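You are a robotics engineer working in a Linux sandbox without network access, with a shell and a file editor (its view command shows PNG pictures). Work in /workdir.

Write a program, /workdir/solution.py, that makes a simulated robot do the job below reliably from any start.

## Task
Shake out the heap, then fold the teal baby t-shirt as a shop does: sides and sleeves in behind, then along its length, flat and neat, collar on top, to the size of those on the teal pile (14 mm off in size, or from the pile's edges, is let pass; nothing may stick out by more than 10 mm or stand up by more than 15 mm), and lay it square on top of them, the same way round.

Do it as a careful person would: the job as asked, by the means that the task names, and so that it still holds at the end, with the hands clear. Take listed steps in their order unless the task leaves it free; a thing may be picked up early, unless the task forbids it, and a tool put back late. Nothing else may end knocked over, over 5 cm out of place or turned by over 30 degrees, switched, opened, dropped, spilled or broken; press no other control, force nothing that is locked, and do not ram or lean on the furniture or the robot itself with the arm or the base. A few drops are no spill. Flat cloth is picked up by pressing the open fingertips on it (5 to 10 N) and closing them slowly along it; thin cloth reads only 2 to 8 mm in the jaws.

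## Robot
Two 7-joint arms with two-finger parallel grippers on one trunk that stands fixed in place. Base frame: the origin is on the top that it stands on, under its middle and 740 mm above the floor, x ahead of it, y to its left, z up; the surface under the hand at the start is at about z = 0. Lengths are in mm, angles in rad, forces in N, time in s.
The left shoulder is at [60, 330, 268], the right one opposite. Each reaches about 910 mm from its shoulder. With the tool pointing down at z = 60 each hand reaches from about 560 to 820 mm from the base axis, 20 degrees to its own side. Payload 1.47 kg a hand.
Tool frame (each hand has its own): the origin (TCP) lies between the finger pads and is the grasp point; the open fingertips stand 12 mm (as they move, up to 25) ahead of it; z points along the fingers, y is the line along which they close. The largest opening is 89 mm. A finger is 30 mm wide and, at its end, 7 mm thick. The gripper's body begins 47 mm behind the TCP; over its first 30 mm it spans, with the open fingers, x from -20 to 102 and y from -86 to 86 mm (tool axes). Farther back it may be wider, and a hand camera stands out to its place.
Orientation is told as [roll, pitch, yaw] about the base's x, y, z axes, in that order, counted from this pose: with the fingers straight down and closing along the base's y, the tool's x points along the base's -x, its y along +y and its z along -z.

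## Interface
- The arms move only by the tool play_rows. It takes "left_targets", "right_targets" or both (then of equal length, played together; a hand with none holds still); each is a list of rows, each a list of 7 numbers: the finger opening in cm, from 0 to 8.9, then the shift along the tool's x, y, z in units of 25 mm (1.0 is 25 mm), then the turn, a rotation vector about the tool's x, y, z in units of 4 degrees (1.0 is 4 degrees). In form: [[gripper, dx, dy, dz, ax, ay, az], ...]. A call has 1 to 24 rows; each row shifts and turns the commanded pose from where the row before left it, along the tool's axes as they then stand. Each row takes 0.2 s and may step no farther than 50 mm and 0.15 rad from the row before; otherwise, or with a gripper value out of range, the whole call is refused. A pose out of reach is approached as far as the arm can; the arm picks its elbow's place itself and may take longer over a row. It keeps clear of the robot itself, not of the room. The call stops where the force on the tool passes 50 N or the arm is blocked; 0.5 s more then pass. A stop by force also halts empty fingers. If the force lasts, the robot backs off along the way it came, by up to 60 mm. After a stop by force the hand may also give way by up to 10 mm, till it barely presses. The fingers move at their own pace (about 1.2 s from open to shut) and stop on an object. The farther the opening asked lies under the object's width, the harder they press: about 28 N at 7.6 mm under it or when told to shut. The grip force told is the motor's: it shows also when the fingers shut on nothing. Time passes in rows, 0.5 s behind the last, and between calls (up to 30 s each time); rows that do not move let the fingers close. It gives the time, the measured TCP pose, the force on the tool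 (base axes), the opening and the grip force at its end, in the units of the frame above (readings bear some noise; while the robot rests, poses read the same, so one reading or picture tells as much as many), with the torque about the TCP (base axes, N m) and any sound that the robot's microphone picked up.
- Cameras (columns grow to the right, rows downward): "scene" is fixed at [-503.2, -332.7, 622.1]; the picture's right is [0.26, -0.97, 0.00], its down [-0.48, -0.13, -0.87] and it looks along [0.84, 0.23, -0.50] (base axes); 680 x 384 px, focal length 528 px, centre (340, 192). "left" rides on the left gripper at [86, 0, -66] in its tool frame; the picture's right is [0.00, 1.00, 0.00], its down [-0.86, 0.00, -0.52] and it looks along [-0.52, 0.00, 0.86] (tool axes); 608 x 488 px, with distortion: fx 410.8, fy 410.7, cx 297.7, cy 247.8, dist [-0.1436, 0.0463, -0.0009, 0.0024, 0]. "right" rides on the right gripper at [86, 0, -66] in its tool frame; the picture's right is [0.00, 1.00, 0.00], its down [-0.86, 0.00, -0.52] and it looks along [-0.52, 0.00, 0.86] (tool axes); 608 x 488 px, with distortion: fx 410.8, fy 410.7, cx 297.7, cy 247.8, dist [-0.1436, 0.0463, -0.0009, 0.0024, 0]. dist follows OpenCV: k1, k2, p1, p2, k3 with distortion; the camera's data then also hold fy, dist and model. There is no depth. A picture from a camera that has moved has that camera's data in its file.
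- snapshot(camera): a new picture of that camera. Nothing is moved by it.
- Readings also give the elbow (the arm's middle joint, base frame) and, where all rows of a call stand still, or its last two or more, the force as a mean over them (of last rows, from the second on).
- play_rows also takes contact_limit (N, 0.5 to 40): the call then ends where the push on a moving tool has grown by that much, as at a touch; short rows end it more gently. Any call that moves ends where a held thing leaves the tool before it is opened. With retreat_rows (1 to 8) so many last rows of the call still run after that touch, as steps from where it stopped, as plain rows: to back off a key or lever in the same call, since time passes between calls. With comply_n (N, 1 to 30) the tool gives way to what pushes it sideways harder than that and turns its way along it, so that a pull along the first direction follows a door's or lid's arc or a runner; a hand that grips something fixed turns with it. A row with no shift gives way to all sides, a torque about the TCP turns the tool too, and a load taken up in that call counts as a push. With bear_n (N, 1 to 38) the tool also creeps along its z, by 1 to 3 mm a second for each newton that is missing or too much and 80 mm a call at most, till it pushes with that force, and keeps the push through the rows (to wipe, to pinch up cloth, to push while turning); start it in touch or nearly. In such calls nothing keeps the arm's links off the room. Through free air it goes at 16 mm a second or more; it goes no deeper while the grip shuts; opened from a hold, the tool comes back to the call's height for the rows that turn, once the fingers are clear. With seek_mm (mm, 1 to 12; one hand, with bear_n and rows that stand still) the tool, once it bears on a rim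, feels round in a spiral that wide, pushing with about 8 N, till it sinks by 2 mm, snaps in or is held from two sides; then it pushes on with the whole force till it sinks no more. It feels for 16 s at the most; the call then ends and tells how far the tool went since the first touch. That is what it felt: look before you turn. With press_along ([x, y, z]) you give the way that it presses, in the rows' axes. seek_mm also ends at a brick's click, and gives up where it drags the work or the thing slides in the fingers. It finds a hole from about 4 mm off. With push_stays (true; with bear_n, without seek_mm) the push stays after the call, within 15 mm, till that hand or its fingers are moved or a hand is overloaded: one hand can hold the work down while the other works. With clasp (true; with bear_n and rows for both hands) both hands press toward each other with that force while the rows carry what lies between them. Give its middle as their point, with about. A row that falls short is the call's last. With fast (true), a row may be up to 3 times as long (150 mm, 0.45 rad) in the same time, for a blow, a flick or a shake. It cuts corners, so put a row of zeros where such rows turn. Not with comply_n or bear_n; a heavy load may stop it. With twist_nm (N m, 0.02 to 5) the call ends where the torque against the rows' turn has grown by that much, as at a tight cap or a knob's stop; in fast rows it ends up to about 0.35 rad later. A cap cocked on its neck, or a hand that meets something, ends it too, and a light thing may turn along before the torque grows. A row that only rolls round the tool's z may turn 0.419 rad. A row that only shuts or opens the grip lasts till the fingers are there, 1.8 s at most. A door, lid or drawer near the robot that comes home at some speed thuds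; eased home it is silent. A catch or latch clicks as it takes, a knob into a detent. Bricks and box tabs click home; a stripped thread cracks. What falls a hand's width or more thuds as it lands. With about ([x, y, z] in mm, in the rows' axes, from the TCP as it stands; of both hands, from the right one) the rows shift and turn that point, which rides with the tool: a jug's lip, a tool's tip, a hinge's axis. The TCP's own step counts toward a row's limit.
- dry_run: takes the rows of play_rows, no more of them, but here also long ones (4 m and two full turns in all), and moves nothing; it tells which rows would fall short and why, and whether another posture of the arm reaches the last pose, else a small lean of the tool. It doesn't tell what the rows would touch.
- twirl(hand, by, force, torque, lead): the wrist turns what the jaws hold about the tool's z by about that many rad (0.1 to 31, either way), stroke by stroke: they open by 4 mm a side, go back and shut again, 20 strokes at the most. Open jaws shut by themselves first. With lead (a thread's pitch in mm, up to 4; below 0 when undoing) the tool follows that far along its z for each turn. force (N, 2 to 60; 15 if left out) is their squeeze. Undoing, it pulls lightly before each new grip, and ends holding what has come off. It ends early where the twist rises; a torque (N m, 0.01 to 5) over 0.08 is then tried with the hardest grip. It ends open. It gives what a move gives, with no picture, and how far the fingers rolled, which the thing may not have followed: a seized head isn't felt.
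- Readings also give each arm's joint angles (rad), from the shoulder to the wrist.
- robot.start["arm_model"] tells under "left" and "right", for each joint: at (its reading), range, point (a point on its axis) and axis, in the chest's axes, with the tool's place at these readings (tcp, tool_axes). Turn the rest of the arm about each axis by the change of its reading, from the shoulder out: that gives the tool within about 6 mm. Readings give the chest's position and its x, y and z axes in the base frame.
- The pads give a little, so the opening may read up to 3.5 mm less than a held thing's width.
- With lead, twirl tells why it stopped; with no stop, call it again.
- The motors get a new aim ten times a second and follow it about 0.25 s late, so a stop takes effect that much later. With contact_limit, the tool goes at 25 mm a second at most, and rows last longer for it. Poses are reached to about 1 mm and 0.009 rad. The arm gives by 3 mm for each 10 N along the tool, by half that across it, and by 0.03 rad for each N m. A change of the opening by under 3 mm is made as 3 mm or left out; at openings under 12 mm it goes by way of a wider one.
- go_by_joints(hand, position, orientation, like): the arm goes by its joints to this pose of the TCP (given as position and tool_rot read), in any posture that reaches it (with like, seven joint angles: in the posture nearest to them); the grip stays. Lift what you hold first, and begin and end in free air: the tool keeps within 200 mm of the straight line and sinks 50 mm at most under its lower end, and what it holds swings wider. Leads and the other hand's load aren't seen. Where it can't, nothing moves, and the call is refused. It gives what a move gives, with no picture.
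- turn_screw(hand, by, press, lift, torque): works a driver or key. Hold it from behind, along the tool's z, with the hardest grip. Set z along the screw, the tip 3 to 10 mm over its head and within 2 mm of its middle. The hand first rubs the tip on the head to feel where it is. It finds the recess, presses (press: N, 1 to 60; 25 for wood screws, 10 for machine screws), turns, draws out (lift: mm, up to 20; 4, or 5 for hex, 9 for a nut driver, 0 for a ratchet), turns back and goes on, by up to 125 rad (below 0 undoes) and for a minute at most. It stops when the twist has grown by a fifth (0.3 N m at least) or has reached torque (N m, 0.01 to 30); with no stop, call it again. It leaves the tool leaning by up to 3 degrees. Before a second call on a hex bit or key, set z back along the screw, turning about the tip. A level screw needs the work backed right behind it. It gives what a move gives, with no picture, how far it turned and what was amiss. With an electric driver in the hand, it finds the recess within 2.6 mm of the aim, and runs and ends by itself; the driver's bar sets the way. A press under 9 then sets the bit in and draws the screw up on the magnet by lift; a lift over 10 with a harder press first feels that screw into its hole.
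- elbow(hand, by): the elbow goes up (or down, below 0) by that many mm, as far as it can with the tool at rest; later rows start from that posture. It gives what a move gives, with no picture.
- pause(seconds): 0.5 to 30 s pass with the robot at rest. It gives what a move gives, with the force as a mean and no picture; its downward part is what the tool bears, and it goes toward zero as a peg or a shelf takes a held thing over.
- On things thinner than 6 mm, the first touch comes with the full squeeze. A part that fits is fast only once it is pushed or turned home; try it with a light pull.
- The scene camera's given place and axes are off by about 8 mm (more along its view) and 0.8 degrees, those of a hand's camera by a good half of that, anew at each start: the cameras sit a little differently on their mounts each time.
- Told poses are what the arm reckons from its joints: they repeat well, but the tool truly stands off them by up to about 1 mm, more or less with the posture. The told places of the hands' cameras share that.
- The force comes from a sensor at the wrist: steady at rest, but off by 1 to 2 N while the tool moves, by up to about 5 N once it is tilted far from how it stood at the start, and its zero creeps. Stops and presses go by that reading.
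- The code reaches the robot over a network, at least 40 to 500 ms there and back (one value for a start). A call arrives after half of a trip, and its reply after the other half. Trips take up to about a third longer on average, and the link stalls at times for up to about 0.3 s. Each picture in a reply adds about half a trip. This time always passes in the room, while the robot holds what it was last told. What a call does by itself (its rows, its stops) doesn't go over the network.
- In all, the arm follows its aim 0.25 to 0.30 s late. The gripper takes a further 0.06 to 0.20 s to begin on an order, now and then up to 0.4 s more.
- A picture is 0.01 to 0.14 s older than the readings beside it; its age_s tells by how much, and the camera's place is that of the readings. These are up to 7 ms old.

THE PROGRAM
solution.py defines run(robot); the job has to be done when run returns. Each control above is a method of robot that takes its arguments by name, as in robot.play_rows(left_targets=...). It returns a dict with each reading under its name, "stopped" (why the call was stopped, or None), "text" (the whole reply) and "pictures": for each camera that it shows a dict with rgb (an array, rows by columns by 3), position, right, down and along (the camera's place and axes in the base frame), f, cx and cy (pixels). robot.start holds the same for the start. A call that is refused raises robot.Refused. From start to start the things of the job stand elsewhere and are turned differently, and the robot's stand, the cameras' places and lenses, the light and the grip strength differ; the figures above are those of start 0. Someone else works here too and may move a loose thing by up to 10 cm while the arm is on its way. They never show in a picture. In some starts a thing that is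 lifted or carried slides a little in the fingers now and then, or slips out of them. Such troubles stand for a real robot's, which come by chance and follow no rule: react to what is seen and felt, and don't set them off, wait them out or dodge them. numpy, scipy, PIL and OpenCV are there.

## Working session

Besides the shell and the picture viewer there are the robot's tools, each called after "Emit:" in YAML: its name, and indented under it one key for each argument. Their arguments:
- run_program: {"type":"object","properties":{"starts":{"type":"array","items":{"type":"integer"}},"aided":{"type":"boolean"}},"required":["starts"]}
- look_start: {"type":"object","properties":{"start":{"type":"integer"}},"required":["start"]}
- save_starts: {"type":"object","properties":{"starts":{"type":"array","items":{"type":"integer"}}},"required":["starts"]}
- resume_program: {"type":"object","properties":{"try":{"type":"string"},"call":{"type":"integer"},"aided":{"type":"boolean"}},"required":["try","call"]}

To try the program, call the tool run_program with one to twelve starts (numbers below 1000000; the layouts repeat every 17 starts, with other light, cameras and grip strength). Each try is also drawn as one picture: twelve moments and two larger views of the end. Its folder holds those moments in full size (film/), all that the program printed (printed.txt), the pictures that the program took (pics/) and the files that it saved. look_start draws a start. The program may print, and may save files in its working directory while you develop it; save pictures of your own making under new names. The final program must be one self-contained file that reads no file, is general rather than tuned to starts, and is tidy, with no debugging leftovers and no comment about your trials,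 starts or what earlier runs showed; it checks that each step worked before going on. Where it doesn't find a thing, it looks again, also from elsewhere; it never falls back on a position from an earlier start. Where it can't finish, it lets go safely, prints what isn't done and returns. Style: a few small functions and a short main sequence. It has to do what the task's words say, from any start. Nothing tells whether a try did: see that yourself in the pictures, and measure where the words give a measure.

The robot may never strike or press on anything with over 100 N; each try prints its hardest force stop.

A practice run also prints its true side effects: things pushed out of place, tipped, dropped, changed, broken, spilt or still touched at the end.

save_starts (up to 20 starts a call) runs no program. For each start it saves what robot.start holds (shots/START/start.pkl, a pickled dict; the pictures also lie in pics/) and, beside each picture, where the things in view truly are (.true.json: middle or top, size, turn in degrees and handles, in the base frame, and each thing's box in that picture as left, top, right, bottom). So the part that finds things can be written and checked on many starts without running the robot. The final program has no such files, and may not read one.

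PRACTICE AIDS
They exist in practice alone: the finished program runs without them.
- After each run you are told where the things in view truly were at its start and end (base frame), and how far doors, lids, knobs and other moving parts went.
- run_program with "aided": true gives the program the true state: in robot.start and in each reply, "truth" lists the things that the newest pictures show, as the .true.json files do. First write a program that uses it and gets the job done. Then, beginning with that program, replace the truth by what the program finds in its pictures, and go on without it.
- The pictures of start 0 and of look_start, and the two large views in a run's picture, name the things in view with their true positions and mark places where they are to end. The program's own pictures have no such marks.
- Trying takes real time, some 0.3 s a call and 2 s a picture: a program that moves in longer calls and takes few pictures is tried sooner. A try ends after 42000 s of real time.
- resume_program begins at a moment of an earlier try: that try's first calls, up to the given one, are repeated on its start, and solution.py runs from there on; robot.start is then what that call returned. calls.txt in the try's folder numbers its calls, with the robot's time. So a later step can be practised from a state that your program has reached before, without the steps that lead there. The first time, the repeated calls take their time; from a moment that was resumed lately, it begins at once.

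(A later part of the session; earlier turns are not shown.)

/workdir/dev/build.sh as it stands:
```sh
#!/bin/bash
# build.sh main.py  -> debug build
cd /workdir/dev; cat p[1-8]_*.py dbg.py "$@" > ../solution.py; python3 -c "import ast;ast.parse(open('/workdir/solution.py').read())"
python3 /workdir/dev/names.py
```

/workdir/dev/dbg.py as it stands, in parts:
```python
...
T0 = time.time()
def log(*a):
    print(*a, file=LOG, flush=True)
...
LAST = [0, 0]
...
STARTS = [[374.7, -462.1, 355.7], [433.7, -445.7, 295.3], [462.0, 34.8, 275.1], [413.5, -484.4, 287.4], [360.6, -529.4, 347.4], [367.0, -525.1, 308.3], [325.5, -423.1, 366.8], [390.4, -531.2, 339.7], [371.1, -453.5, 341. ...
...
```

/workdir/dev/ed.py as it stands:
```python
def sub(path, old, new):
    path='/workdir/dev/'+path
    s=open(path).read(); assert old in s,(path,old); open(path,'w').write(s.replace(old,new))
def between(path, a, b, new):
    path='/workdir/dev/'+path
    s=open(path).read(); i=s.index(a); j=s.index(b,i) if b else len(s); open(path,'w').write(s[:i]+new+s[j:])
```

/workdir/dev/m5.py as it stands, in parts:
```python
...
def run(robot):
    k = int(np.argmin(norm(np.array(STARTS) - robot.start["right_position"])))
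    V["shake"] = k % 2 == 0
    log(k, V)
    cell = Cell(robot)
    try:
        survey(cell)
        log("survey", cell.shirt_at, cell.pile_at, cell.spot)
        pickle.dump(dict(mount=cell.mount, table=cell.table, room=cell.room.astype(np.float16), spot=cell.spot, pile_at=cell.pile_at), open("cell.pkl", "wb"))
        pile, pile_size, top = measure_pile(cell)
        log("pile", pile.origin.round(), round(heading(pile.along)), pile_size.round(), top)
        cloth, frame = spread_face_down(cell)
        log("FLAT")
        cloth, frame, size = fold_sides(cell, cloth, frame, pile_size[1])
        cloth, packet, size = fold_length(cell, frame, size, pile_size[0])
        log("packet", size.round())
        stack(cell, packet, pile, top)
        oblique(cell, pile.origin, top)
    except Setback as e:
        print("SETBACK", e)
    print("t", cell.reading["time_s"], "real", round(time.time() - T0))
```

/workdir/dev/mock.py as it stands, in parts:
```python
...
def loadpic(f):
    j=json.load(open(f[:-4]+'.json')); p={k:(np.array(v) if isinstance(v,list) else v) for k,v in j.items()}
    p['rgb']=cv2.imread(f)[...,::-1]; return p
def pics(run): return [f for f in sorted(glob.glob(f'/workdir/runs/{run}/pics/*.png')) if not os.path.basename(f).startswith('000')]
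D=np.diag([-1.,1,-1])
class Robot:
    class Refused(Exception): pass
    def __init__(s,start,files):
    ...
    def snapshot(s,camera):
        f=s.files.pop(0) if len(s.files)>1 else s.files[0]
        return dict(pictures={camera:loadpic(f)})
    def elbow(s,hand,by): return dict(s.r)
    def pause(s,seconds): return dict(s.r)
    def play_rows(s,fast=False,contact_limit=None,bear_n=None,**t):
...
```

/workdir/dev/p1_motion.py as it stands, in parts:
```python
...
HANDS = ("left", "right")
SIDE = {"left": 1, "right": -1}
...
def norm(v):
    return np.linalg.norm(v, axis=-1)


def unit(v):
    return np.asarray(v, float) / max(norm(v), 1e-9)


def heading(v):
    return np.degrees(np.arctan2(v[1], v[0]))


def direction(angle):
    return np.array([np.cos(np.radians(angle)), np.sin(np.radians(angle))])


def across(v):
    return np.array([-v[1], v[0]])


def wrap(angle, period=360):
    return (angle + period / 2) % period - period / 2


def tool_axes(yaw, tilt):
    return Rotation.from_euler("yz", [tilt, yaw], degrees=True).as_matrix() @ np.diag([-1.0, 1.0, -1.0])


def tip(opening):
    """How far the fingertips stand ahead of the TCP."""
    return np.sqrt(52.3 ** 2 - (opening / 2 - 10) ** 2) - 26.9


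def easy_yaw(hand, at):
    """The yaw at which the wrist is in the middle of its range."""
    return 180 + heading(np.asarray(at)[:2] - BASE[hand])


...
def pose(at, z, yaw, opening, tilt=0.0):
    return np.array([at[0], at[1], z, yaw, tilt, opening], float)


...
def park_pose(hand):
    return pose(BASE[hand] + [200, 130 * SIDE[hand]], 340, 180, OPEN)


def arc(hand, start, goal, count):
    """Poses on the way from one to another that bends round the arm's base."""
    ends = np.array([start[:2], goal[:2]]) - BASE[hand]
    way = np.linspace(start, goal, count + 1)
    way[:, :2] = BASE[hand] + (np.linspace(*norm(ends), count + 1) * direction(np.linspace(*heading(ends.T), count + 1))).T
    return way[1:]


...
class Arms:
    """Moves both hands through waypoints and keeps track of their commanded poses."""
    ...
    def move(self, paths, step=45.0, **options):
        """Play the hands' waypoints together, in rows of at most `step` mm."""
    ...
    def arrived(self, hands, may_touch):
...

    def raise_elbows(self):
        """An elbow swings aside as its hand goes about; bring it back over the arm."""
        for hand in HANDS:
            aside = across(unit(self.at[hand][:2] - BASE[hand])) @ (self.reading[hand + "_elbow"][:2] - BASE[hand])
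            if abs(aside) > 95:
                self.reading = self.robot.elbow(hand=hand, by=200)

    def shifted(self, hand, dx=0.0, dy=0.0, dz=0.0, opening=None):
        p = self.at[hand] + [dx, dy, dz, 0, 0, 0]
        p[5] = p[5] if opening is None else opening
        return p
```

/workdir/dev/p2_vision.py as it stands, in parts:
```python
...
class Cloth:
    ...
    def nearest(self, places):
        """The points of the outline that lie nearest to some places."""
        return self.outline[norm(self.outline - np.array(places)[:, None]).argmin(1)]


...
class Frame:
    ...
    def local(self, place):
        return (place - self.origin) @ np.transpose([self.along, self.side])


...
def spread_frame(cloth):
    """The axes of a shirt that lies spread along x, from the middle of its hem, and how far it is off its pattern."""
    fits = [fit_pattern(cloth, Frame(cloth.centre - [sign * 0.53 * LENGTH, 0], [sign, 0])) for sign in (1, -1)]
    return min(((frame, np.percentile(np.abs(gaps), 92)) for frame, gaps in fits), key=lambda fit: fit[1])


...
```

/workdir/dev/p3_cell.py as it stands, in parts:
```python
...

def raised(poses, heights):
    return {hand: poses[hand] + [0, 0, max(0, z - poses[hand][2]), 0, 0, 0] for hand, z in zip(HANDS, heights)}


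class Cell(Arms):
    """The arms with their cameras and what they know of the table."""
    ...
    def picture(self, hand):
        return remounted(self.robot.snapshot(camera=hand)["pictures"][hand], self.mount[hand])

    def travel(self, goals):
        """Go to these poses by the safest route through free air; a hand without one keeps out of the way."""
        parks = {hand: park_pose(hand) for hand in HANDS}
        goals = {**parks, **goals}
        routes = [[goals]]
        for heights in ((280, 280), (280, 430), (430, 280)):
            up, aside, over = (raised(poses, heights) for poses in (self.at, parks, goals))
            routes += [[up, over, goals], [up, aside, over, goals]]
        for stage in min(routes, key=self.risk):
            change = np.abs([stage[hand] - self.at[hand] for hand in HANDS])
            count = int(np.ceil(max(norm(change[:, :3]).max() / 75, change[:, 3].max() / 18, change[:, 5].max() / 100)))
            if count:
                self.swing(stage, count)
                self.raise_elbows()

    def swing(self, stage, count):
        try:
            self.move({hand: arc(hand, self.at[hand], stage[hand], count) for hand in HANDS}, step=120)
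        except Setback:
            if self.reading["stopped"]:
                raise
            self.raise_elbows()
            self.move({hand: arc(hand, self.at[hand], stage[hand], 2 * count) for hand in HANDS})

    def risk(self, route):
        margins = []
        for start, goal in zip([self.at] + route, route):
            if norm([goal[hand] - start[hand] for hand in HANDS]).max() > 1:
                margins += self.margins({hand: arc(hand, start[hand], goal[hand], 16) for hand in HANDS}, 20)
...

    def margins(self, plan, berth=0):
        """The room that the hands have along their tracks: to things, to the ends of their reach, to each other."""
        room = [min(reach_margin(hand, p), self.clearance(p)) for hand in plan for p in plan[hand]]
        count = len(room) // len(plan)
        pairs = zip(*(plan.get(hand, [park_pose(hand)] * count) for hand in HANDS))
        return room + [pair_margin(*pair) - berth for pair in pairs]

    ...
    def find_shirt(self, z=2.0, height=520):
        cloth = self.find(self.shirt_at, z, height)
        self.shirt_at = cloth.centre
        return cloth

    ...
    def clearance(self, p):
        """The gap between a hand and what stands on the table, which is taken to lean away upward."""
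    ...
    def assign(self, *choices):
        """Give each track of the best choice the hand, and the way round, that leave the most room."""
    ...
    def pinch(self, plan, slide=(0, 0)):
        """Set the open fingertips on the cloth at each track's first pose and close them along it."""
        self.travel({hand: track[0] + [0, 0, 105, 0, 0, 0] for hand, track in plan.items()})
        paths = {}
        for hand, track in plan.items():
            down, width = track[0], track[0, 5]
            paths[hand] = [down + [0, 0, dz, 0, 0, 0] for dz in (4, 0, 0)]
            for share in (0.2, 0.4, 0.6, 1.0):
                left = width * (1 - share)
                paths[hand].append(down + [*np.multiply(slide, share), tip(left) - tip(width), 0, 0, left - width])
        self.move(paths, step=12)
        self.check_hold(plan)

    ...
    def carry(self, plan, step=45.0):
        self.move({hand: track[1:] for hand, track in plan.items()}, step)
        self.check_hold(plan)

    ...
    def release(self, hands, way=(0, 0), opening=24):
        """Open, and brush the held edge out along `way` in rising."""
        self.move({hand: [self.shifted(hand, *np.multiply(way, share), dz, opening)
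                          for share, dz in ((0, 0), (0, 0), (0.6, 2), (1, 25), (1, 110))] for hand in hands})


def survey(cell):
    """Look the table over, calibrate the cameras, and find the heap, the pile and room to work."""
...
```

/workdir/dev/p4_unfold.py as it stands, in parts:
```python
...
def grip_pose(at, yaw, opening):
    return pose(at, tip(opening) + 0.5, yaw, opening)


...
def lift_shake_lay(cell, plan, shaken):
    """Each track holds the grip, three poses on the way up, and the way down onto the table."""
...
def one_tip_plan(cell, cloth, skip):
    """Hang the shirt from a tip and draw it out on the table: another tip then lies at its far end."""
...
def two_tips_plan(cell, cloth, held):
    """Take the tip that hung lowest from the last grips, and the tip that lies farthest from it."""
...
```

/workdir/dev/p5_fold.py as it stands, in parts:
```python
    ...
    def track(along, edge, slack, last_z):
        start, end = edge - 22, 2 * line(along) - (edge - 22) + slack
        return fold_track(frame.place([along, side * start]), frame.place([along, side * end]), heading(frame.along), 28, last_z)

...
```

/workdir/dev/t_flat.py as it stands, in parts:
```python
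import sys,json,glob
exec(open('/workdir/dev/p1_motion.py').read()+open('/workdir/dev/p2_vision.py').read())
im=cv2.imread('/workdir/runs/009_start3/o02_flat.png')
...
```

View /workdir/tmp/t.png

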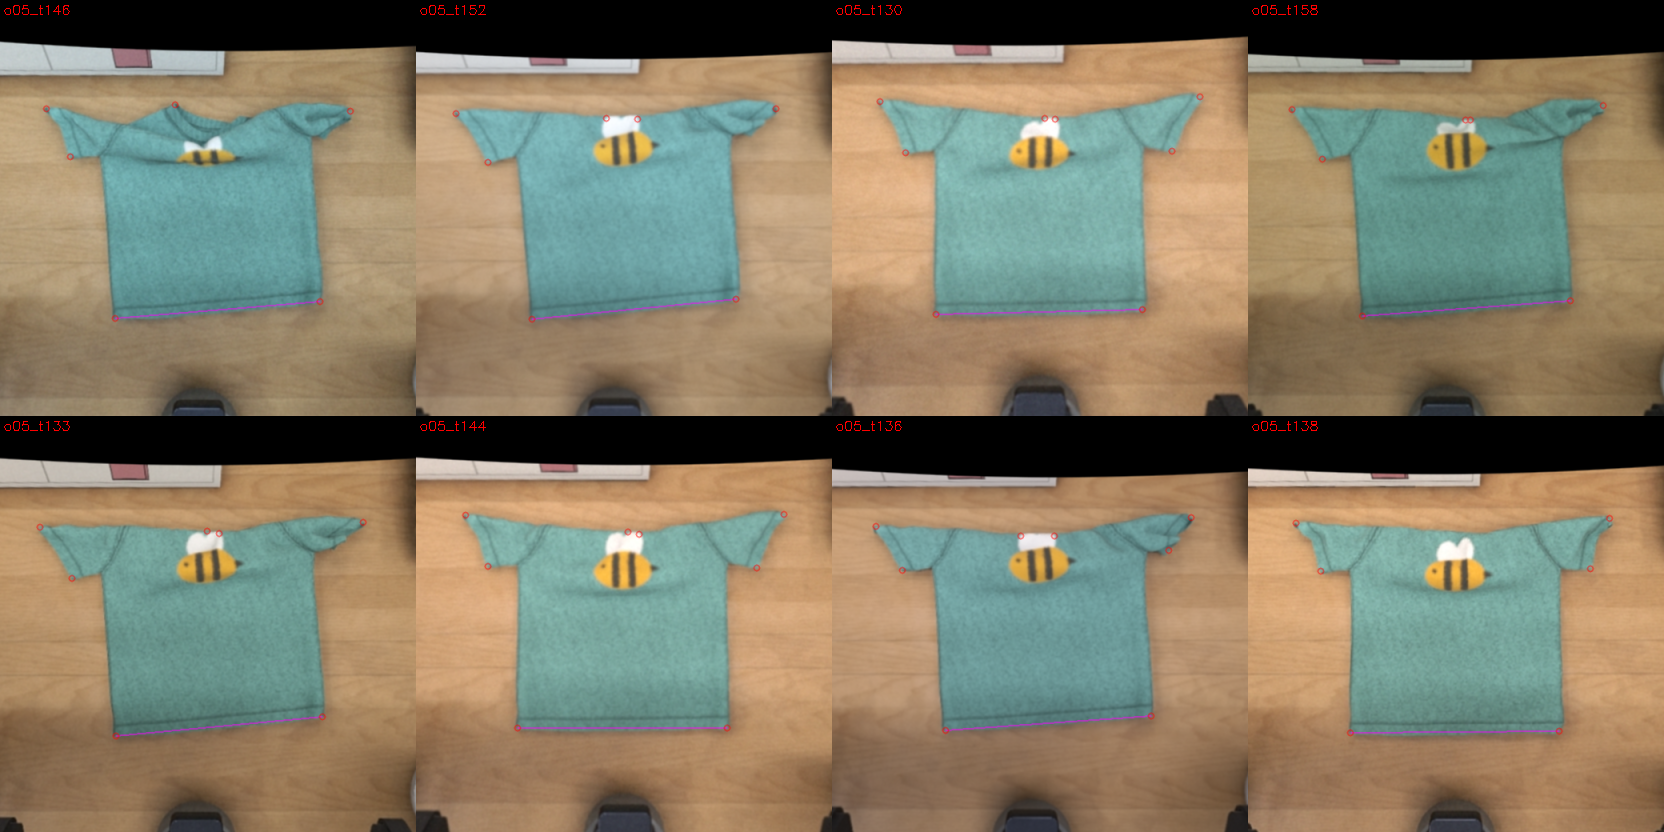

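```bash
cd /workdir/dev; cat ed.py; cat x0.py; cat seq.sh; cp p?_*.py old/; python3 - <<'E'
from ed import *
import re
s=open('p1_motion.py').read()
a=s.index('    def raise_elbows'); b=s.index('    def shifted')
s=s[:a]+'''    def swing(self, hand, goal):
        """Go by the joints, so that the elbow ends above the line from the arm's base to its hand."""
        easy = easy_yaw(hand, goal)
        like = np.radians([SIDE[hand] * (180 - easy), 0, 0, 115, 0, 80, SIDE[hand] * (goal[3] - easy)])
        try:
            self.reading = self.robot.go_by_joints(hand=hand, position=goal[:3].tolist(), like=like.tolist(),
                                                   orientation=np.radians([0, goal[4], wrap(goal[3])]).tolist())
        except self.robot.Refused:
            return self.move({hand: arc(hand, self.at[hand], goal, 12)})
        self.at[hand][:5], self.frame[hand] = goal[:5], tool_axes(goal[3], goal[4])
        self.arrived([hand], False)

'''+s[b:]
s=s.replace("        return p\n\n\n\n","        return p\n")
open('p1_motion.py','w').write(s.rstrip()+"\n")
s=open('p3_cell.py').read()
a=s.index('    def travel'); b=s.index('    def margins')
s=s[:a]+'''    def travel(self, goals):
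        """Go to these poses by the safest route through free air; a hand without one keeps out of the way."""
        parks = {hand: park_pose(hand) for hand in HANDS}
        goals = {**parks, **goals}
        routes = []
        for heights, (first, second) in product(((0, 0), (270, 270), (270, 430), (430, 270)), permutations(HANDS)):
            up, aside, over = (raised(poses, heights) for poses in (self.at, parks, goals))
            routes += [[up, {**up, first: over[first]}, over, goals],
                       [up, {**up, first: aside[first]}, {**over, first: aside[first]}, over, goals]]
        for stage in min(routes, key=self.risk):
            for hand in HANDS:
                change = (stage[hand] - self.at[hand])[[0, 1, 3, 4]]
                if norm(change) > 95 or norm(change) > 1 and stage[hand][2] > 250:
                    self.swing(hand, stage[hand])
            if max(np.abs(stage[hand] - self.at[hand]).max() for hand in HANDS) > 0.5:
                self.move(stage, step=80)

    def risk(self, route):
        risk = 0
        for start, goal in zip([self.at] + route, route):
            tracks = {hand: arc(hand, start[hand], goal[hand], 12) for hand in HANDS}
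            length, turn = np.max([[norm(goal[hand][:3] - start[hand][:3]), abs(goal[hand][3] - start[hand][3])] for hand in HANDS], 0)
            if length + turn > 1:
                low = min(max(start[hand][2], goal[hand][2]) if norm(goal[hand][:2] - start[hand][:2]) > 95 else 999 for hand in HANDS)
                risk += np.sum(np.minimum(np.subtract(self.margins(tracks, 20), 15), 0) ** 2) + length + 100 + 1e4 * (low < 260)
        return risk

'''+s[b:]
open('p3_cell.py','w').write(s)
s=open('mock.py').read()
s=s.replace("    def pause(","""    def go_by_joints(s,hand,position,orientation,like):
        s.r[hand+'_position']=list(position); s.r[hand+'_tool_rot']=list(orientation); s.r['stopped']=None; s.r['time_s']+=2; return dict(s.r)
    def pause(""")
open('mock.py','w').write(s)
E
```

```text
def sub(path, old, new):
    path='/workdir/dev/'+path
    s=open(path).read(); assert old in s,(path,old); open(path,'w').write(s.replace(old,new))
def between(path, a, b, new):
    path='/workdir/dev/'+path
    s=open(path).read(); i=s.index(a); j=s.index(b,i) if b else len(s); open(path,'w').write(s[:i]+new+s[j:])
V = dict(short=10, sleeve_z=10, two=True, bend=14, drawn=58, bias=[0, 0], shoulder=0, lays=9, tent=46, tent_dz=2.5, spread=66,
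         flicks=[(55, 0, 30), (-55, 0, 30), (55, 0, 30), (-55, 0, 30), (0, 0, 70), (0, 0, -50), (0, 0, 70), (0, 0, -50)])
def resumed(robot, folder):
    cell = Cell(robot)
    cell.__dict__.update(pickle.load(open("/workdir/runs/%s/cell.pkl" % folder, "rb")))
    cell.room = cell.room.astype(float)
    return cell
def watch(cell, tag, hand="left"):
    side_shot(cell, hand, tag)
def press(cell, hand, at, yaw, opening=OPEN, z=45, force=5):
    cell.travel({hand: pose(at, tip(opening) + z + 40, yaw, opening)})
    cell.move({hand: cell.shifted(hand, dz=-40)}, step=12)
    cell.move({hand: cell.shifted(hand, dz=-44)}, step=4, contact_limit=force)
def stereo(cell, at, z):
    for d in (-45, 45):
        cell.travel({"right": view_pose(np.array(at) + [25, d], 300 + z, 180, 24)})
        SAVED.append((cell.picture("right"), np.array(at), z, dict(TRUTH)))
    pickle.dump(SAVED, open("finds.pkl", "wb"))
#!/bin/bash
cd /workdir/runs; for d in $(ls -d $1_start* | sort -t t -k3 -n); do echo "== $d"; grep -E "^(WAY|sleeves|find|FLAT|strip|packet|staged|ON PILE|RELIEF)|SETBACK" $d/log.txt | cut -c1-130 | awk '/^find/{printf "[%s %s%s %s", $2, ($0~/ up /?"up":"dn"), ($0~/hem None/?"":"H"), $NF; next} /^sleeves/{printf " %s%s%s]", $2,$3,$4; next} /^WAY/{printf "%s ", $2; next} /^strip/{print "] strip", $2,$3; next} {print " " $0}'; echo; done
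```

```bash
cd /workdir/dev; python3 - <<'E'
from ed import *
between('p3_cell.py','    def travel','    def margins','''    def travel(self, goals):
        """Go to these poses by the safest route through free air; a hand without one keeps out of the way."""
        parks = {hand: park_pose(hand) for hand in HANDS}
        goals = {**parks, **goals}
        routes = [] if any(far(self.at[hand], goals[hand]) for hand in HANDS) else [[goals]]
        for heights, (first, _) in product(((260, 260), (260, 430), (430, 260)), permutations(HANDS)):
            up, aside, over = (raised(poses, heights) for poses in (self.at, parks, goals))
            routes += [[up, {**up, first: over[first]}, over, goals],
                       [up, {**up, first: aside[first]}, {**over, first: aside[first]}, over, goals]]
        for stage in min(routes, key=self.risk):
            for hand in HANDS:
                if far(self.at[hand], stage[hand]):
                    self.swing(hand, stage[hand])
            if max(np.abs(stage[hand] - self.at[hand])[:6 if stage is goals else 5].max() for hand in HANDS) > 0.5:
                self.move(stage, step=80)

    def risk(self, route):
        risk = 0
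        for start, goal in zip([self.at] + route, route):
            length = max(norm(goal[hand][:5] - start[hand][:5]) for hand in HANDS)
            if length > 1:
                margins = self.margins({hand: arc(hand, start[hand], goal[hand], 12) for hand in HANDS}, 20)
                risk += np.sum(np.minimum(np.subtract(margins, 15), 0) ** 2) + length + 100
        return risk

''')
sub('p3_cell.py','def raised(poses','''def far(start, goal):
    return norm((goal - start)[[0, 1, 3, 4]]) > 95


def raised(poses''')
E
cat >> dbg.py <<'E'
_swing = Arms.swing
def _swung(self, hand, goal):
    t = self.reading["time_s"]
    try:
        _swing(self, hand, goal)
    finally:
        r = self.reading
        LAST[0] = r["time_s"]
        log("  mv swing %s %s dt%.1f J%s" % (hand, goal.round().astype(int).tolist(), r["time_s"] - t, np.round(r[hand + "_joint angles"], 1).tolist()), r["stopped"] or "")
Arms.swing = _swung
def truth_now(cell, tag, save=False):
    r = cell.robot.snapshot(camera="scene")
    t = r.get("truth")
    for x in (t["things"] if isinstance(t, dict) else t or []):
        if x["name"].startswith("teal"):
            log("T", tag, np.array(x["own_corners"]).astype(int).tolist(), [int(v) for v in x["neck"]], x["lies_open"], "top", x["top_z"])
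    if save:
        cv2.imwrite("s_%s.png" % tag, r["pictures"]["scene"]["rgb"][..., ::-1])
E
python3 - <<'E'
import cv2
im=cv2.imread('/workdir/runs/028_start14/film.png'); print(im.shape)
E
ls /workdir/runs/028_start14/film
```

```text
(1000, 1280, 3)
00_0s.png
01_18s.png
02_43s.png
03_60s.png
04_85s.png
05_112s.png
06_150s.png
07_181s.png
08_230s.png
09_270s.png
10_336s.png
11_384s.png
```

```bash
cd /workdir/dev; python3 - <<'E'
from ed import *
sub('p3_cell.py','''            down, width = track[0], track[0, 5]
''','''            down, width = track[0], track[0, 5]
            way = slide[hand] if isinstance(slide, dict) else slide
''')
sub('p3_cell.py','np.multiply(slide, share), tip(left)','np.multiply(way, share), tip(left)')
E
cat > m6.py <<'E'
V = dict(short=8, hem_short=0, sleeve_z=10, bend=14, drawn=58, lays=9, shake=True, over=31, play=6, force=5, brush=22, sleeve=195, peel=0.9, sides=(-1, 1),
         flicks=[(55, 0, 30), (-55, 0, 30), (55, 0, 30), (-55, 0, 30), (0, 0, 70), (0, 0, -50), (0, 0, 70), (0, 0, -50)])
GRIPS = {0: (13, 11, 90, 30, 0, 226, 322), 1: (13, 3, 90, 30, 15, 226, 318), 2: (11, 6, 0, 30, 15, 203, 322), 3: (11, 11, 45, 36, 18, 206, 314)}
def flip(cell, ends, g, lay, tag):
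    a, b, ang, opening, slide, span, drop = GRIPS[g]
    along = unit(ends[1] - ends[0]); inward = across(along)
    sign = -np.sign(along[1])
    turn = wrap(90 - heading(along), 180)
    choices, slides = [], []
    for inset in (0, 10, 20):
        end = cell.spot + [sign * (154 - inset - (322 - drop)), 0]
        start = end - [sign * (drop + 8 - 1.5 * inset), 0]
        top = cell.spot + (-0.5 if lay == 1 else 0.9) * (end - cell.spot)
        way = [(top, drop + 60, 1), (cell.spot, drop + 100, 1), (start, drop + 60, 1), (start, drop + 22, 1), (0.6 * start + 0.4 * end, 0.6 * (drop + 22) + 0.4 * 31, 1), (end, 31, 0)]
        tracks = []
        for c, s in zip(ends, (1, -1)):
            place = c + a * s * along + b * inward
            closing = np.cos(np.radians(ang)) * s * along + np.sin(np.radians(ang)) * inward
            yaw = heading(closing) + 90
            side = direction(heading(-s * along) + turn)
            bend = 25 * (lay == 2) * sign * np.sign(side[1])
            slides.append((place, closing * slide))
            tracks.append([grip_pose(place, yaw, opening), pose(place + closing * slide + 0.7 * (top - ends.mean(0)), 0.7 * drop, yaw + 0.7 * bend, 0)]
                          + [pose(at + side * (span / 2 - 4 * c * (lay == 2)), z, yaw + turn + c * bend, 0) for at, z, c in way])
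        choices.append(tracks)
    plan = cell.assign(*choices)
    if not plan:
        return False
    log("WAY g%d-l%d" % (g, lay), sign)
    cell.pinch(plan, {h: min(slides, key=lambda s: norm(s[0] - t[0, :2]))[1] for h, t in plan.items()})
    log("held", [cell.opening(h) for h in plan])
    cell.carry({h: t[:4] for h, t in plan.items()})
    truth_now(cell, tag + "a", True)
    cell.carry({h: t[3:6] for h, t in plan.items()})
    truth_now(cell, tag + "b")
    for h in HANDS:
        cv2.imwrite("h_%s_%s.png" % (tag, h), cell.picture(h)["rgb"][..., ::-1])
    cell.carry({h: t[5:] for h, t in plan.items()}, 125 if lay == 3 else 45)
    way = np.array([sign, 0.0])
    spare = min(cell.clearance(t[-1] + [*(22 * way), 0, 0, 0, 24]) for t in plan.values())
    cell.release(plan, way * np.clip(22 + spare, 0, 22))
    cell.shirt_at = cell.spot
    return True

def run(robot):
    k = int(np.argmin(norm(np.array(STARTS) - robot.start["right_position"])))
    n = [0, 1, 3, 4, 5, 6, 7, 8, 9, 10, 11, 12].index(k) if k in [0, 1, 3, 4, 5, 6, 7, 8, 9, 10, 11, 12] else 0
    log(k, n)
    cell = Cell(robot)
    try:
        survey(cell)
        log("survey", cell.shirt_at, cell.pile_at, cell.spot)
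        pickle.dump(dict(mount=cell.mount, table=cell.table, room=cell.room.astype(np.float16), spot=cell.spot, pile_at=cell.pile_at), open("cell.pkl", "wb"))
        done, held, flips = [], None, 0
        while len(done) < 7 and flips < 4:
            cloth = cell.find_shirt()
            frame, misfit = spread_frame(cloth)
            log("sleeves", np.abs(np.percentile(frame.local(cloth.outline)[:, 1], [0, 100])).round())
            hem = cloth.nearest(frame.place([[-20, 146], [-20, -146]])) if misfit < 20 else cloth.hem()
            if hem is not None:
                g, lay = (n + flips // 2) % 4, (n // 4 + n + flips + flips // 2) % 4
                if flip(cell, hem, g, lay, "f%d" % flips) or g != 2 and flip(cell, hem, 2, lay, "f%d" % flips):
                    done.append("hem"); flips += 1; held = np.array([cell.at[h][:2] for h in HANDS])
                    continue
                if flips:
                    break
            plan = None
            if done and done[-3:] != ["tips"] * 3:
                way, plan = "tips", two_tips_plan(cell, cloth, held)
            if not plan:
                way, plan = "tip", one_tip_plan(cell, cloth, done.count("tip"))
            done.append(way)
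            log("WAY", way)
            lift_shake_lay(cell, plan, True)
            held = np.array([track[-1, :2] for track in plan.values()])
        cloth = cell.find_shirt()
        frame, misfit = spread_frame(cloth)
        log("sleeves", np.abs(np.percentile(frame.local(cloth.outline)[:, 1], [0, 100])).round())
    except Setback as e:
        print("SETBACK", e)
    print("t", cell.reading["time_s"], "real", round(time.time() - T0))
E
sed -i 's/return dict(pictures={camera:loadpic(f)})/return dict(pictures={camera:loadpic(f)})/; s/        f=s.files.pop(0) if len(s.files)>1 else s.files\[0\]/        f=s.files.pop(0) if len(s.files)>1 and camera!="scene" else s.files[0]/' mock.py
./build.sh m6.py; cd /workdir; ls runs/028_start14/pics | head -30 | tr '\n' ' '; time python3 dev/mock.py 14 028_start14:0~8,12,13,14,14,14,15,15,15,14,14,14,15,15,15,15; cut -c1-170 tmp/mock/log.txt | head -120
```

```text
000_left.json 000_left.png 000_right.json 000_right.png 000_scene.json 000_scene.png 005_left.json 005_left.png 006_right.json 006_right.png 011_left.json 011_left.png 012_right.json 012_right.png 017_left.json 017_left.png 018_right.json 018_right.png 023_left.json 023_left.png 024_right.json 024_right.png 029_right.json 029_right.png 039_right.json 039_right.png 047_right.json 047_right.png 055_right.json 055_right.png t 171.49999999999997 real 14
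14 0
  mv swing left [222, 100, 429, 180, 20, 89] dt2.0 J[0.7, 0.2, 0.2, 1.5, -0.0, 1.5, -2.2] 
  mv swing right [222, -520, 429, 180, 20, 89] dt2.0 J[-1.2, -0.4, 0.6, 2.1, 0.2, 1.4, 2.5] 
  mv swing left [275, 268, 329, 95, 20, 89] dt2.0 J[0.7, 0.2, 0.2, 1.5, -0.0, 1.5, -2.2] 
  mv swing right [275, -272, 329, 95, 20, 89] dt2.0 J[-1.2, -0.4, 0.6, 2.1, 0.2, 1.4, 2.5] 
  mv swing left [425, 62, 389, 265, 20, 89] dt2.0 J[0.7, 0.2, 0.2, 1.5, -0.0, 1.5, -2.2] 
  mv swing right [425, -358, 389, 265, 20, 89] dt2.0 J[-1.2, -0.4, 0.6, 2.1, 0.2, 1.4, 2.5] 
  mv swing left [222, 330, 429, 180, 20, 89] dt2.0 J[0.7, 0.2, 0.2, 1.5, -0.0, 1.5, -2.2] 
  mv swing right [222, -150, 429, 180, 20, 89] dt2.0 J[-1.2, -0.4, 0.6, 2.1, 0.2, 1.4, 2.5] 
survey [ 125.50259067 -106.00518135] [ 209.81622517 -567.24337748] [254.   0.]
  mv swing right [132, -106, 429, 180, 20, 89] dt2.0 J[-1.2, -0.4, 0.6, 2.1, 0.2, 1.4, 2.5] 
  mv swing left [260, 460, 340, 180, 0, 89] dt2.0 J[0.7, 0.2, 0.2, 1.5, -0.0, 1.5, -2.2] 
find 1 [ 126. -105.] 21316 whole up hem None 0.74 misfit 106.7
sleeves [80. 81.]
  assign least 76 {'left': [202.0, -150.0, 25.0, 122.0]}
WAY tip
  mv t=21.1 real=8 l cmd[260, 460, 430, 180, 0, 89] got[260, 460, 430] yaw-180 w88.8 F[0, 0, 0] r cmd[132, -106, 429, 180, 20, 89] got[132, -106, 429] yaw-180 w88.8 F[0, 
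  mv swing right [260, -460, 340, 180, 0, 89] dt2.0 J[-1.2, -0.4, 0.6, 2.1, 0.2, 1.4, 2.5] 
  mv swing left [202, -150, 430, 122, 0, 36] dt2.0 J[0.7, 0.2, 0.2, 1.5, -0.0, 1.5, -2.2] 
  mv t=26.6 real=8 l cmd[202, -150, 130, 122, 0, 36] got[202, -150, 130] yaw122 w36.0 F[0, 0, 0] r cmd[260, -460, 340, 180, 0, 89] got[260, -460, 340] yaw-180 w89.0 F[0, 
  mv t=30.3 real=8 l cmd[202, -150, 25, 122, 0, 0] got[202, -150, 25] yaw122 w4.0 F[0, 0, 0] 
  mv t=33.4 real=8 l cmd[254, 0, 440, 90, 0, 0] got[254, 0, 440] yaw90 w4.0 F[0, 0, 0] 
  mv t=36.3 real=8 l cmd[254, 0, 440, 90, 0, 0] got[254, 0, 440] yaw90 w4.0 F[0, 0, 0] 
  mv t=40.2 real=8 l cmd[254, -185, 34, 90, 0, 0] got[254, -185, 34] yaw90 w4.0 F[0, 0, 0] 
  mv t=42.1 real=8 l cmd[254, -207, 144, 90, 0, 24] got[254, -207, 144] yaw90 w24.0 F[0, 0, 0] 
  mv t=43.2 real=8 l cmd[254, -207, 260, 90, 0, 24] got[254, -207, 260] yaw90 w24.0 F[0, 0, 0] r cmd[260, -460, 340, 180, 0, 89] got[260, -460, 340] yaw-180 w89.0 F[0, 0,
  mv swing left [196, 0, 429, 180, 20, 89] dt2.0 J[0.7, 0.2, 0.2, 1.5, -0.0, 1.5, -2.2] 
  mv t=46.1 real=8 l cmd[196, 0, 429, 180, 20, 89] got[196, 0, 429] yaw-180 w89.0 F[0, 0, 0] r cmd[260, -460, 340, 180, 0, 89] got[260, -460, 340] yaw-180 w89.0 F[0, 0, 0
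find 2 [249.  20.] 35613 whole  hem None 0.74 misfit 82.7
sleeves [99. 92.]
  assign least 14 {'left': [200.0, 174.0, 26.0, 98.0], 'right': [254.0, -191.0, 26.0, 278.0]}
WAY tips
  mv swing left [200, 174, 260, 98, -4, 30] dt2.0 J[0.7, 0.2, 0.2, 1.5, -0.0, 1.5, -2.2] 
  mv swing right [254, -191, 260, 278, 0, 30] dt2.0 J[-1.2, -0.4, 0.6, 2.1, 0.2, 1.4, 2.5] 
  mv t=51.2 real=9 l cmd[200, 174, 131, 98, -4, 30] got[200, 174, 131] yaw98 w30.0 F[0, 0, 0] r cmd[254, -191, 131, 278, 0, 30] got[254, -191, 131] yaw-82 w30.0 F[0, 0, 0
  mv t=54.9 real=9 l cmd[200, 174, 26, 98, -4, 0] got[200, 174, 26] yaw98 w4.0 F[0, 0, 0] r cmd[254, -191, 25, 278, 0, 0] got[254, -191, 25] yaw-82 w4.0 F[0, 0, 0] 
  mv t=57.8 real=9 l cmd[254, 185, 345, 90, 0, 0] got[254, 185, 345] yaw90 w4.0 F[0, 0, 0] r cmd[254, -185, 345, 270, 0, 0] got[254, -185, 345] yaw-90 w4.0 F[0, 0, 0] 
  mv t=60.7 real=9 l cmd[254, 185, 345, 90, 0, 0] got[254, 185, 345] yaw90 w4.0 F[0, 0, 0] r cmd[254, -185, 345, 270, 0, 0] got[254, -185, 345] yaw-90 w4.0 F[0, 0, 0] 
  mv t=63.8 real=9 l cmd[384, 185, 31, 90, 0, 0] got[384, 185, 31] yaw90 w4.0 F[0, 0, 0] r cmd[384, -185, 31, 270, 0, 0] got[384, -185, 31] yaw-90 w4.0 F[0, 0, 0] 
  mv t=65.7 real=9 l cmd[404, 185, 141, 90, 0, 24] got[404, 185, 141] yaw90 w24.0 F[0, 0, 0] r cmd[404, -185, 141, 270, 0, 24] got[404, -185, 141] yaw-90 w24.0 F[0, 0, 0]
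  mv t=66.8 real=9 l cmd[404, 185, 260, 90, 0, 24] got[404, 185, 260] yaw90 w24.0 F[0, 0, 0] r cmd[404, -185, 260, 270, 0, 24] got[404, -185, 260] yaw-90 w24.0 F[0, 0, 0]
  mv swing left [196, 0, 429, 180, 20, 89] dt2.0 J[0.7, 0.2, 0.2, 1.5, -0.0, 1.5, -2.2] 
  mv swing right [260, -460, 340, 180, 0, 89] dt2.0 J[-1.2, -0.4, 0.6, 2.1, 0.2, 1.4, 2.5] 
  mv t=71.7 real=9 l cmd[196, 0, 429, 180, 20, 89] got[196, 0, 429] yaw-180 w89.0 F[0, 0, 0] r cmd[260, -460, 340, 180, 0, 89] got[260, -460, 340] yaw-180 w89.0 F[0, 0, 0
find 3 [257.   0.] 69828 whole  hem [[124.0, 130.0], [130.0, -128.0]] 1.0 misfit 52.3
sleeves [200. 203.]
  assign least -3 {'left': [135.0, 117.0, 26.0, 91.0], 'right': [141.0, -115.0, 26.0, 91.0]}
WAY g0-l0 1.0
  mv swing left [135, 117, 260, 91, 0, 30] dt2.0 J[0.7, 0.2, 0.2, 1.5, -0.0, 1.5, -2.2] 
  mv swing right [141, -115, 260, 91, 0, 30] dt2.0 J[-1.2, -0.4, 0.6, 2.1, 0.2, 1.4, 2.5] 
  mv t=76.8 real=10 l cmd[135, 117, 131, 91, 0, 30] got[135, 117, 131] yaw91 w30.0 F[0, 0, 0] r cmd[141, -115, 131, 91, 0, 30] got[141, -115, 131] yaw91 w30.0 F[0, 0, 0] 
  mv t=80.5 real=10 l cmd[135, 117, 25, 91, 0, 0] got[135, 117, 25] yaw91 w4.0 F[0, 0, 0] r cmd[141, -115, 25, 91, 0, 0] got[141, -115, 25] yaw91 w4.0 F[0, 0, 0] 
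held [4, 4]
  mv t=83.8 real=10 l cmd[254, 113, 422, 90, 0, 0] got[254, 113, 422] yaw90 w4.0 F[0, 0, 0] r cmd[254, -113, 422, 90, 0, 0] got[254, -113, 422] yaw90 w4.0 F[0, 0, 0] 
  mv t=85.5 real=10 l cmd[88, 113, 344, 90, 0, 0] got[88, 113, 344] yaw90 w4.0 F[0, 0, 0] r cmd[88, -116, 345, 90, -8, 0] got[88, -116, 345] yaw90 w4.0 F[0, 0, 0] 
  mv t=88.2 real=10 l cmd[388, 113, 31, 90, 0, 0] got[388, 113, 31] yaw90 w4.0 F[0, 0, 0] r cmd[388, -113, 31, 90, 0, 0] got[388, -113, 31] yaw90 w4.0 F[0, 0, 0] 
  mv t=90.1 real=10 l cmd[406, 113, 141, 90, 0, 24] got[406, 113, 141] yaw90 w24.0 F[0, 0, 0] r cmd[406, -113, 141, 90, 0, 24] got[406, -113, 141] yaw90 w24.0 F[0, 0, 0] 
  mv t=91.2 real=10 l cmd[406, 113, 260, 90, 0, 24] got[406, 113, 260] yaw90 w24.0 F[0, 0, 0] r cmd[406, -113, 260, 90, 0, 24] got[406, -113, 260] yaw90 w24.0 F[0, 0, 0] 
  mv swing right [260, -460, 340, 180, 0, 89] dt2.0 J[-1.2, -0.4, 0.6, 2.1, 0.2, 1.4, 2.5] 
  mv swing left [196, 0, 429, 180, 20, 89] dt2.0 J[0.7, 0.2, 0.2, 1.5, -0.0, 1.5, -2.2] 
  mv t=96.1 real=10 l cmd[196, 0, 429, 180, 20, 89] got[196, 0, 429] yaw-180 w89.0 F[0, 0, 0] r cmd[260, -460, 340, 180, 0, 89] got[260, -460, 340] yaw-180 w89.0 F[0, 0, 
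find 4 [247.  -7.] 96816 whole  hem [[415.0, -122.0], [412.0, 126.0]] 0.97 misfit 8.0
sleeves [198. 210.]
  assign least -0 {'right': [404.0, -109.0, 26.0, 91.0], 'left': [400.0, 114.0, 26.0, 271.0]}
WAY g0-l1 -1.0
  mv swing left [400, 114, 260, 271, 0, 30] dt2.0 J[0.7, 0.2, 0.2, 1.5, -0.0, 1.5, -2.2] 
  mv swing right [404, -109, 260, 91, 0, 30] dt2.0 J[-1.2, -0.4, 0.6, 2.1, 0.2, 1.4, 2.5] 
  mv t=101.2 real=11 l cmd[400, 114, 131, 271, 0, 30] got[400, 114, 131] yaw-89 w30.0 F[0, 0, 0] r cmd[404, -109, 131, 91, 0, 30] got[404, -109, 131] yaw91 w30.0 F[0, 0, 
  mv t=104.9 real=11 r cmd[404, -109, 25, 91, 0, 0] got[404, -109, 25] yaw91 w4.0 F[0, 0, 0] l cmd[400, 114, 25, 271, 0, 0] got[400, 114, 25] yaw-89 w4.0 F[0, 0, 0] 
held [4, 4]
  mv t=107.8 real=11 r cmd[254, -113, 422, 90, 0, 0] got[254, -113, 422] yaw90 w4.0 F[0, 0, 0] l cmd[254, 113, 422, 270, 0, 0] got[254, 113, 422] yaw-90 w4.0 F[0, 0, 0] 
  mv t=109.7 real=11 r cmd[430, -113, 344, 90, 0, 0] got[430, -113, 344] yaw90 w4.0 F[0, 0, 0] l cmd[430, 113, 344, 270, 0, 0] got[430, 113, 344] yaw-90 w4.0 F[0, 0, 0] 
  mv t=112.8 real=11 r cmd[100, -113, 31, 90, 0, 0] got[100, -113, 31] yaw90 w4.0 F[0, 0, 0] l cmd[100, 113, 31, 270, 0, 0] got[100, 113, 31] yaw-90 w4.0 F[0, 0, 0] 
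  mv t=114.7 real=11 r cmd[78, -113, 141, 90, 0, 24] got[78, -113, 141] yaw90 w24.0 F[0, 0, 0] l cmd[78, 113, 141, 270, 0, 24] got[78, 113, 141] yaw-90 w24.0 F[0, 0, 0] 
  mv t=115.8 real=11 l cmd[78, 113, 260, 270, 0, 24] got[78, 113, 260] yaw-90 w24.0 F[0, 0, 0] r cmd[78, -113, 260, 90, 0, 24] got[78, -113, 260] yaw90 w24.0 F[0, 0, 0] 
  mv swing right [260, -460, 340, 180, 0, 89] dt2.0 J[-1.2, -0.4, 0.6, 2.1, 0.2, 1.4, 2.5] 
  mv swing left [196, 0, 429, 180, 20, 89] dt2.0 J[0.7, 0.2, 0.2, 1.5, -0.0, 1.5, -2.2] 
  mv t=120.7 real=11 l cmd[196, 0, 429, 180, 20, 89] got[196, 0, 429] yaw-180 w89.0 F[0, 0, 0] r cmd[260, -460, 340, 180, 0, 89] got[260, -460, 340] yaw-180 w89.0 F[0, 0,
find 5 [257.   0.] 69828 whole  hem [[124.0, 130.0], [130.0, -128.0]] 1.0 misfit 52.3
sleeves [200. 203.]
  assign least -3 {'left': [127.0, 117.0, 26.0, 91.0], 'right': [133.0, -115.0, 26.0, 91.0]}
WAY g1-l3 1.0
  mv swing left [127, 117, 260, 91, 0, 30] dt2.0 J[0.7, 0.2, 0.2, 1.5, -0.0, 1.5, -2.2] 
  mv swing right [133, -115, 260, 91, 0, 30] dt2.0 J[-1.2, -0.4, 0.6, 2.1, 0.2, 1.4, 2.5] 
  mv t=125.8 real=12 l cmd[127, 117, 131, 91, 0, 30] got[127, 117, 131] yaw91 w30.0 F[0, 0, 0] r cmd[133, -115, 131, 91, 0, 30] got[133, -115, 131] yaw91 w30.0 F[0, 0, 0]
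  mv t=129.5 real=12 l cmd[142, 117, 25, 91, 0, 0] got[142, 117, 25] yaw91 w4.0 F[0, 0, 0] r cmd[148, -115, 25, 91, 0, 0] got[148, -115, 25] yaw91 w4.0 F[0, 0, 0] 
held [4, 4]
  mv t=132.8 real=12 l cmd[254, 113, 418, 90, 0, 0] got[254, 113, 418] yaw90 w4.0 F[0, 0, 0] r cmd[254, -113, 418, 90, 0, 0] got[254, -113, 418] yaw90 w4.0 F[0, 0, 0] 
  mv t=134.5 real=12 l cmd[88, 113, 340, 90, 0, 0] got[88, 113, 340] yaw90 w4.0 F[0, 0, 0] r cmd[88, -116, 341, 90, -8, 0] got[88, -116, 341] yaw90 w4.0 F[0, 0, 0] 
  mv t=136.2 real=12 l cmd[384, 113, 31, 90, 0, 0] got[384, 113, 31] yaw90 w4.0 F[0, 0, 0] r cmd[384, -113, 31, 90, 0, 0] got[384, -113, 31] yaw90 w4.0 F[0, 0, 0] 
  mv t=138.1 real=12 l cmd[405, 113, 141, 90, 0, 24] got[405, 113, 141] yaw90 w24.0 F[0, 0, 0] r cmd[405, -113, 141, 90, 0, 24] got[405, -113, 141] yaw90 w24.0 F[0, 0, 0]
  mv t=139.2 real=12 l cmd[405, 113, 260, 90, 0, 24] got[405, 113, 260] yaw90 w24.0 F[0, 0, 0] r cmd[405, -113, 260, 90, 0, 24] got[405, -113, 260] yaw90 w24.0 F[0, 0, 0]
  mv swing right [260, -460, 340, 180, 0, 89] dt2.0 J[-1.2, -0.4, 0.6, 2.1, 0.2, 1.4, 2.5] 
  mv swing left [196, 0, 429, 180, 20, 89] dt2.0 J[0.7, 0.2, 0.2, 1.5, -0.0, 1.5, -2.2] 
  mv t=144.1 real=12 l cmd[196, 0, 429, 180, 20, 89] got[196, 0, 429] yaw-180 w89.0 F[0, 0, 0] r cmd[260, -460, 340, 180, 0, 89] got[260, -460, 340] yaw-180 w89.0 F[0, 0,
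find 6 [247.  -7.] 96816 whole  hem [[415.0, -122.0], [412.0, 126.0]] 0.97 misfit 8.0
sleeves [198. 210.]
  assign least -8 {'right': [412.0, -109.0, 26.0, 271.0], 'left': [408.0, 114.0, 26.0, 271.0]}
WAY g1-l0 -1.0
  mv swing left [408, 114, 260, 271, 0, 30] dt2.0 J[0.7, 0.2, 0.2, 1.5, -0.0, 1.5, -2.2] 
  mv swing right [412, -109, 260, 271, 0, 30] dt2.0 J[-1.2, -0.4, 0.6, 2.1, 0.2, 1.4, 2.5] 
  mv t=149.2 real=13 l cmd[408, 114, 131, 271, 0, 30] got[408, 114, 131] yaw-89 w30.0 F[0, 0, 0] r cmd[412, -109, 131, 271, 0, 30] got[412, -109, 131] yaw-89 w30.0 F[0, 0
  mv t=152.9 real=13 r cmd[397, -109, 25, 271, 0, 0] got[397, -109, 25] yaw-89 w4.0 F[0, 0, 0] l cmd[393, 114, 25, 271, 0, 0] got[393, 114, 25] yaw-89 w4.0 F[0, 0, 0] 
held [4, 4]
  mv t=156.6 real=13 r cmd[254, -113, 418, 270, 0, 0] got[254, -113, 418] yaw-90 w4.0 F[0, 0, 0] l cmd[254, 113, 418, 270, 0, 0] got[254, 113, 418] yaw-90 w4.0 F[0, 0, 0]
  mv t=158.5 real=13 r cmd[430, -113, 340, 270, 0, 0] got[430, -113, 340] yaw-90 w4.0 F[0, 0, 0] l cmd[430, 113, 340, 270, 0, 0] got[430, 113, 340] yaw-90 w4.0 F[0, 0, 0]
  mv t=161.2 real=13 r cmd[104, -113, 31, 270, 0, 0] got[104, -113, 31] yaw-90 w4.0 F[0, 0, 0] l cmd[104, 113, 31, 270, 0, 0] got[104, 113, 31] yaw-90 w4.0 F[0, 0, 0] 
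  mv t=163.1 real=13 r cmd[100, -113, 141, 270, 0, 24] got[100, -113, 141] yaw-90 w24.0 F[0, 0, 0] l cmd[100, 113, 141, 270, 0, 24] got[100, 113, 141] yaw-90 w24.0 F[0, 0
  mv t=164.6 real=13 l cmd[100, 113, 430, 270, 0, 24] got[100, 113, 430] yaw-90 w24.0 F[0, 0, 0] r cmd[100, -113, 260, 270, 0, 24] got[100, -113, 260] yaw-90 w24.0 F[0, 0
  mv swing left [260, 460, 430, 180, 0, 89] dt2.0 J[0.7, 0.2, 0.2, 1.5, -0.0, 1.5, -2.2] 
  mv swing right [260, -460, 340, 180, 0, 89] dt2.0 J[-1.2, -0.4, 0.6, 2.1, 0.2, 1.4, 2.5] 
  mv swing left [196, 0, 430, 180, 20, 89] dt2.0 J[0.7, 0.2, 0.2, 1.5, -0.0, 1.5, -2.2] 
  mv t=171.5 real=13 l cmd[196, 0, 429, 180, 20, 89] got[196, 0, 429] yaw-180 w89.0 F[0, 0, 0] r cmd[260, -460, 340, 180, 0, 89] got[260, -460, 340] yaw-180 w89.0 F[0, 0,
find 7 [247.  -7.] 96816 whole  hem [[415.0, -122.0], [412.0, 126.0]] 0.97 misfit 8.0
sleeves [198. 210.]
real	0m14.137s
user	0m14.011s
sys	0m0.568s
```

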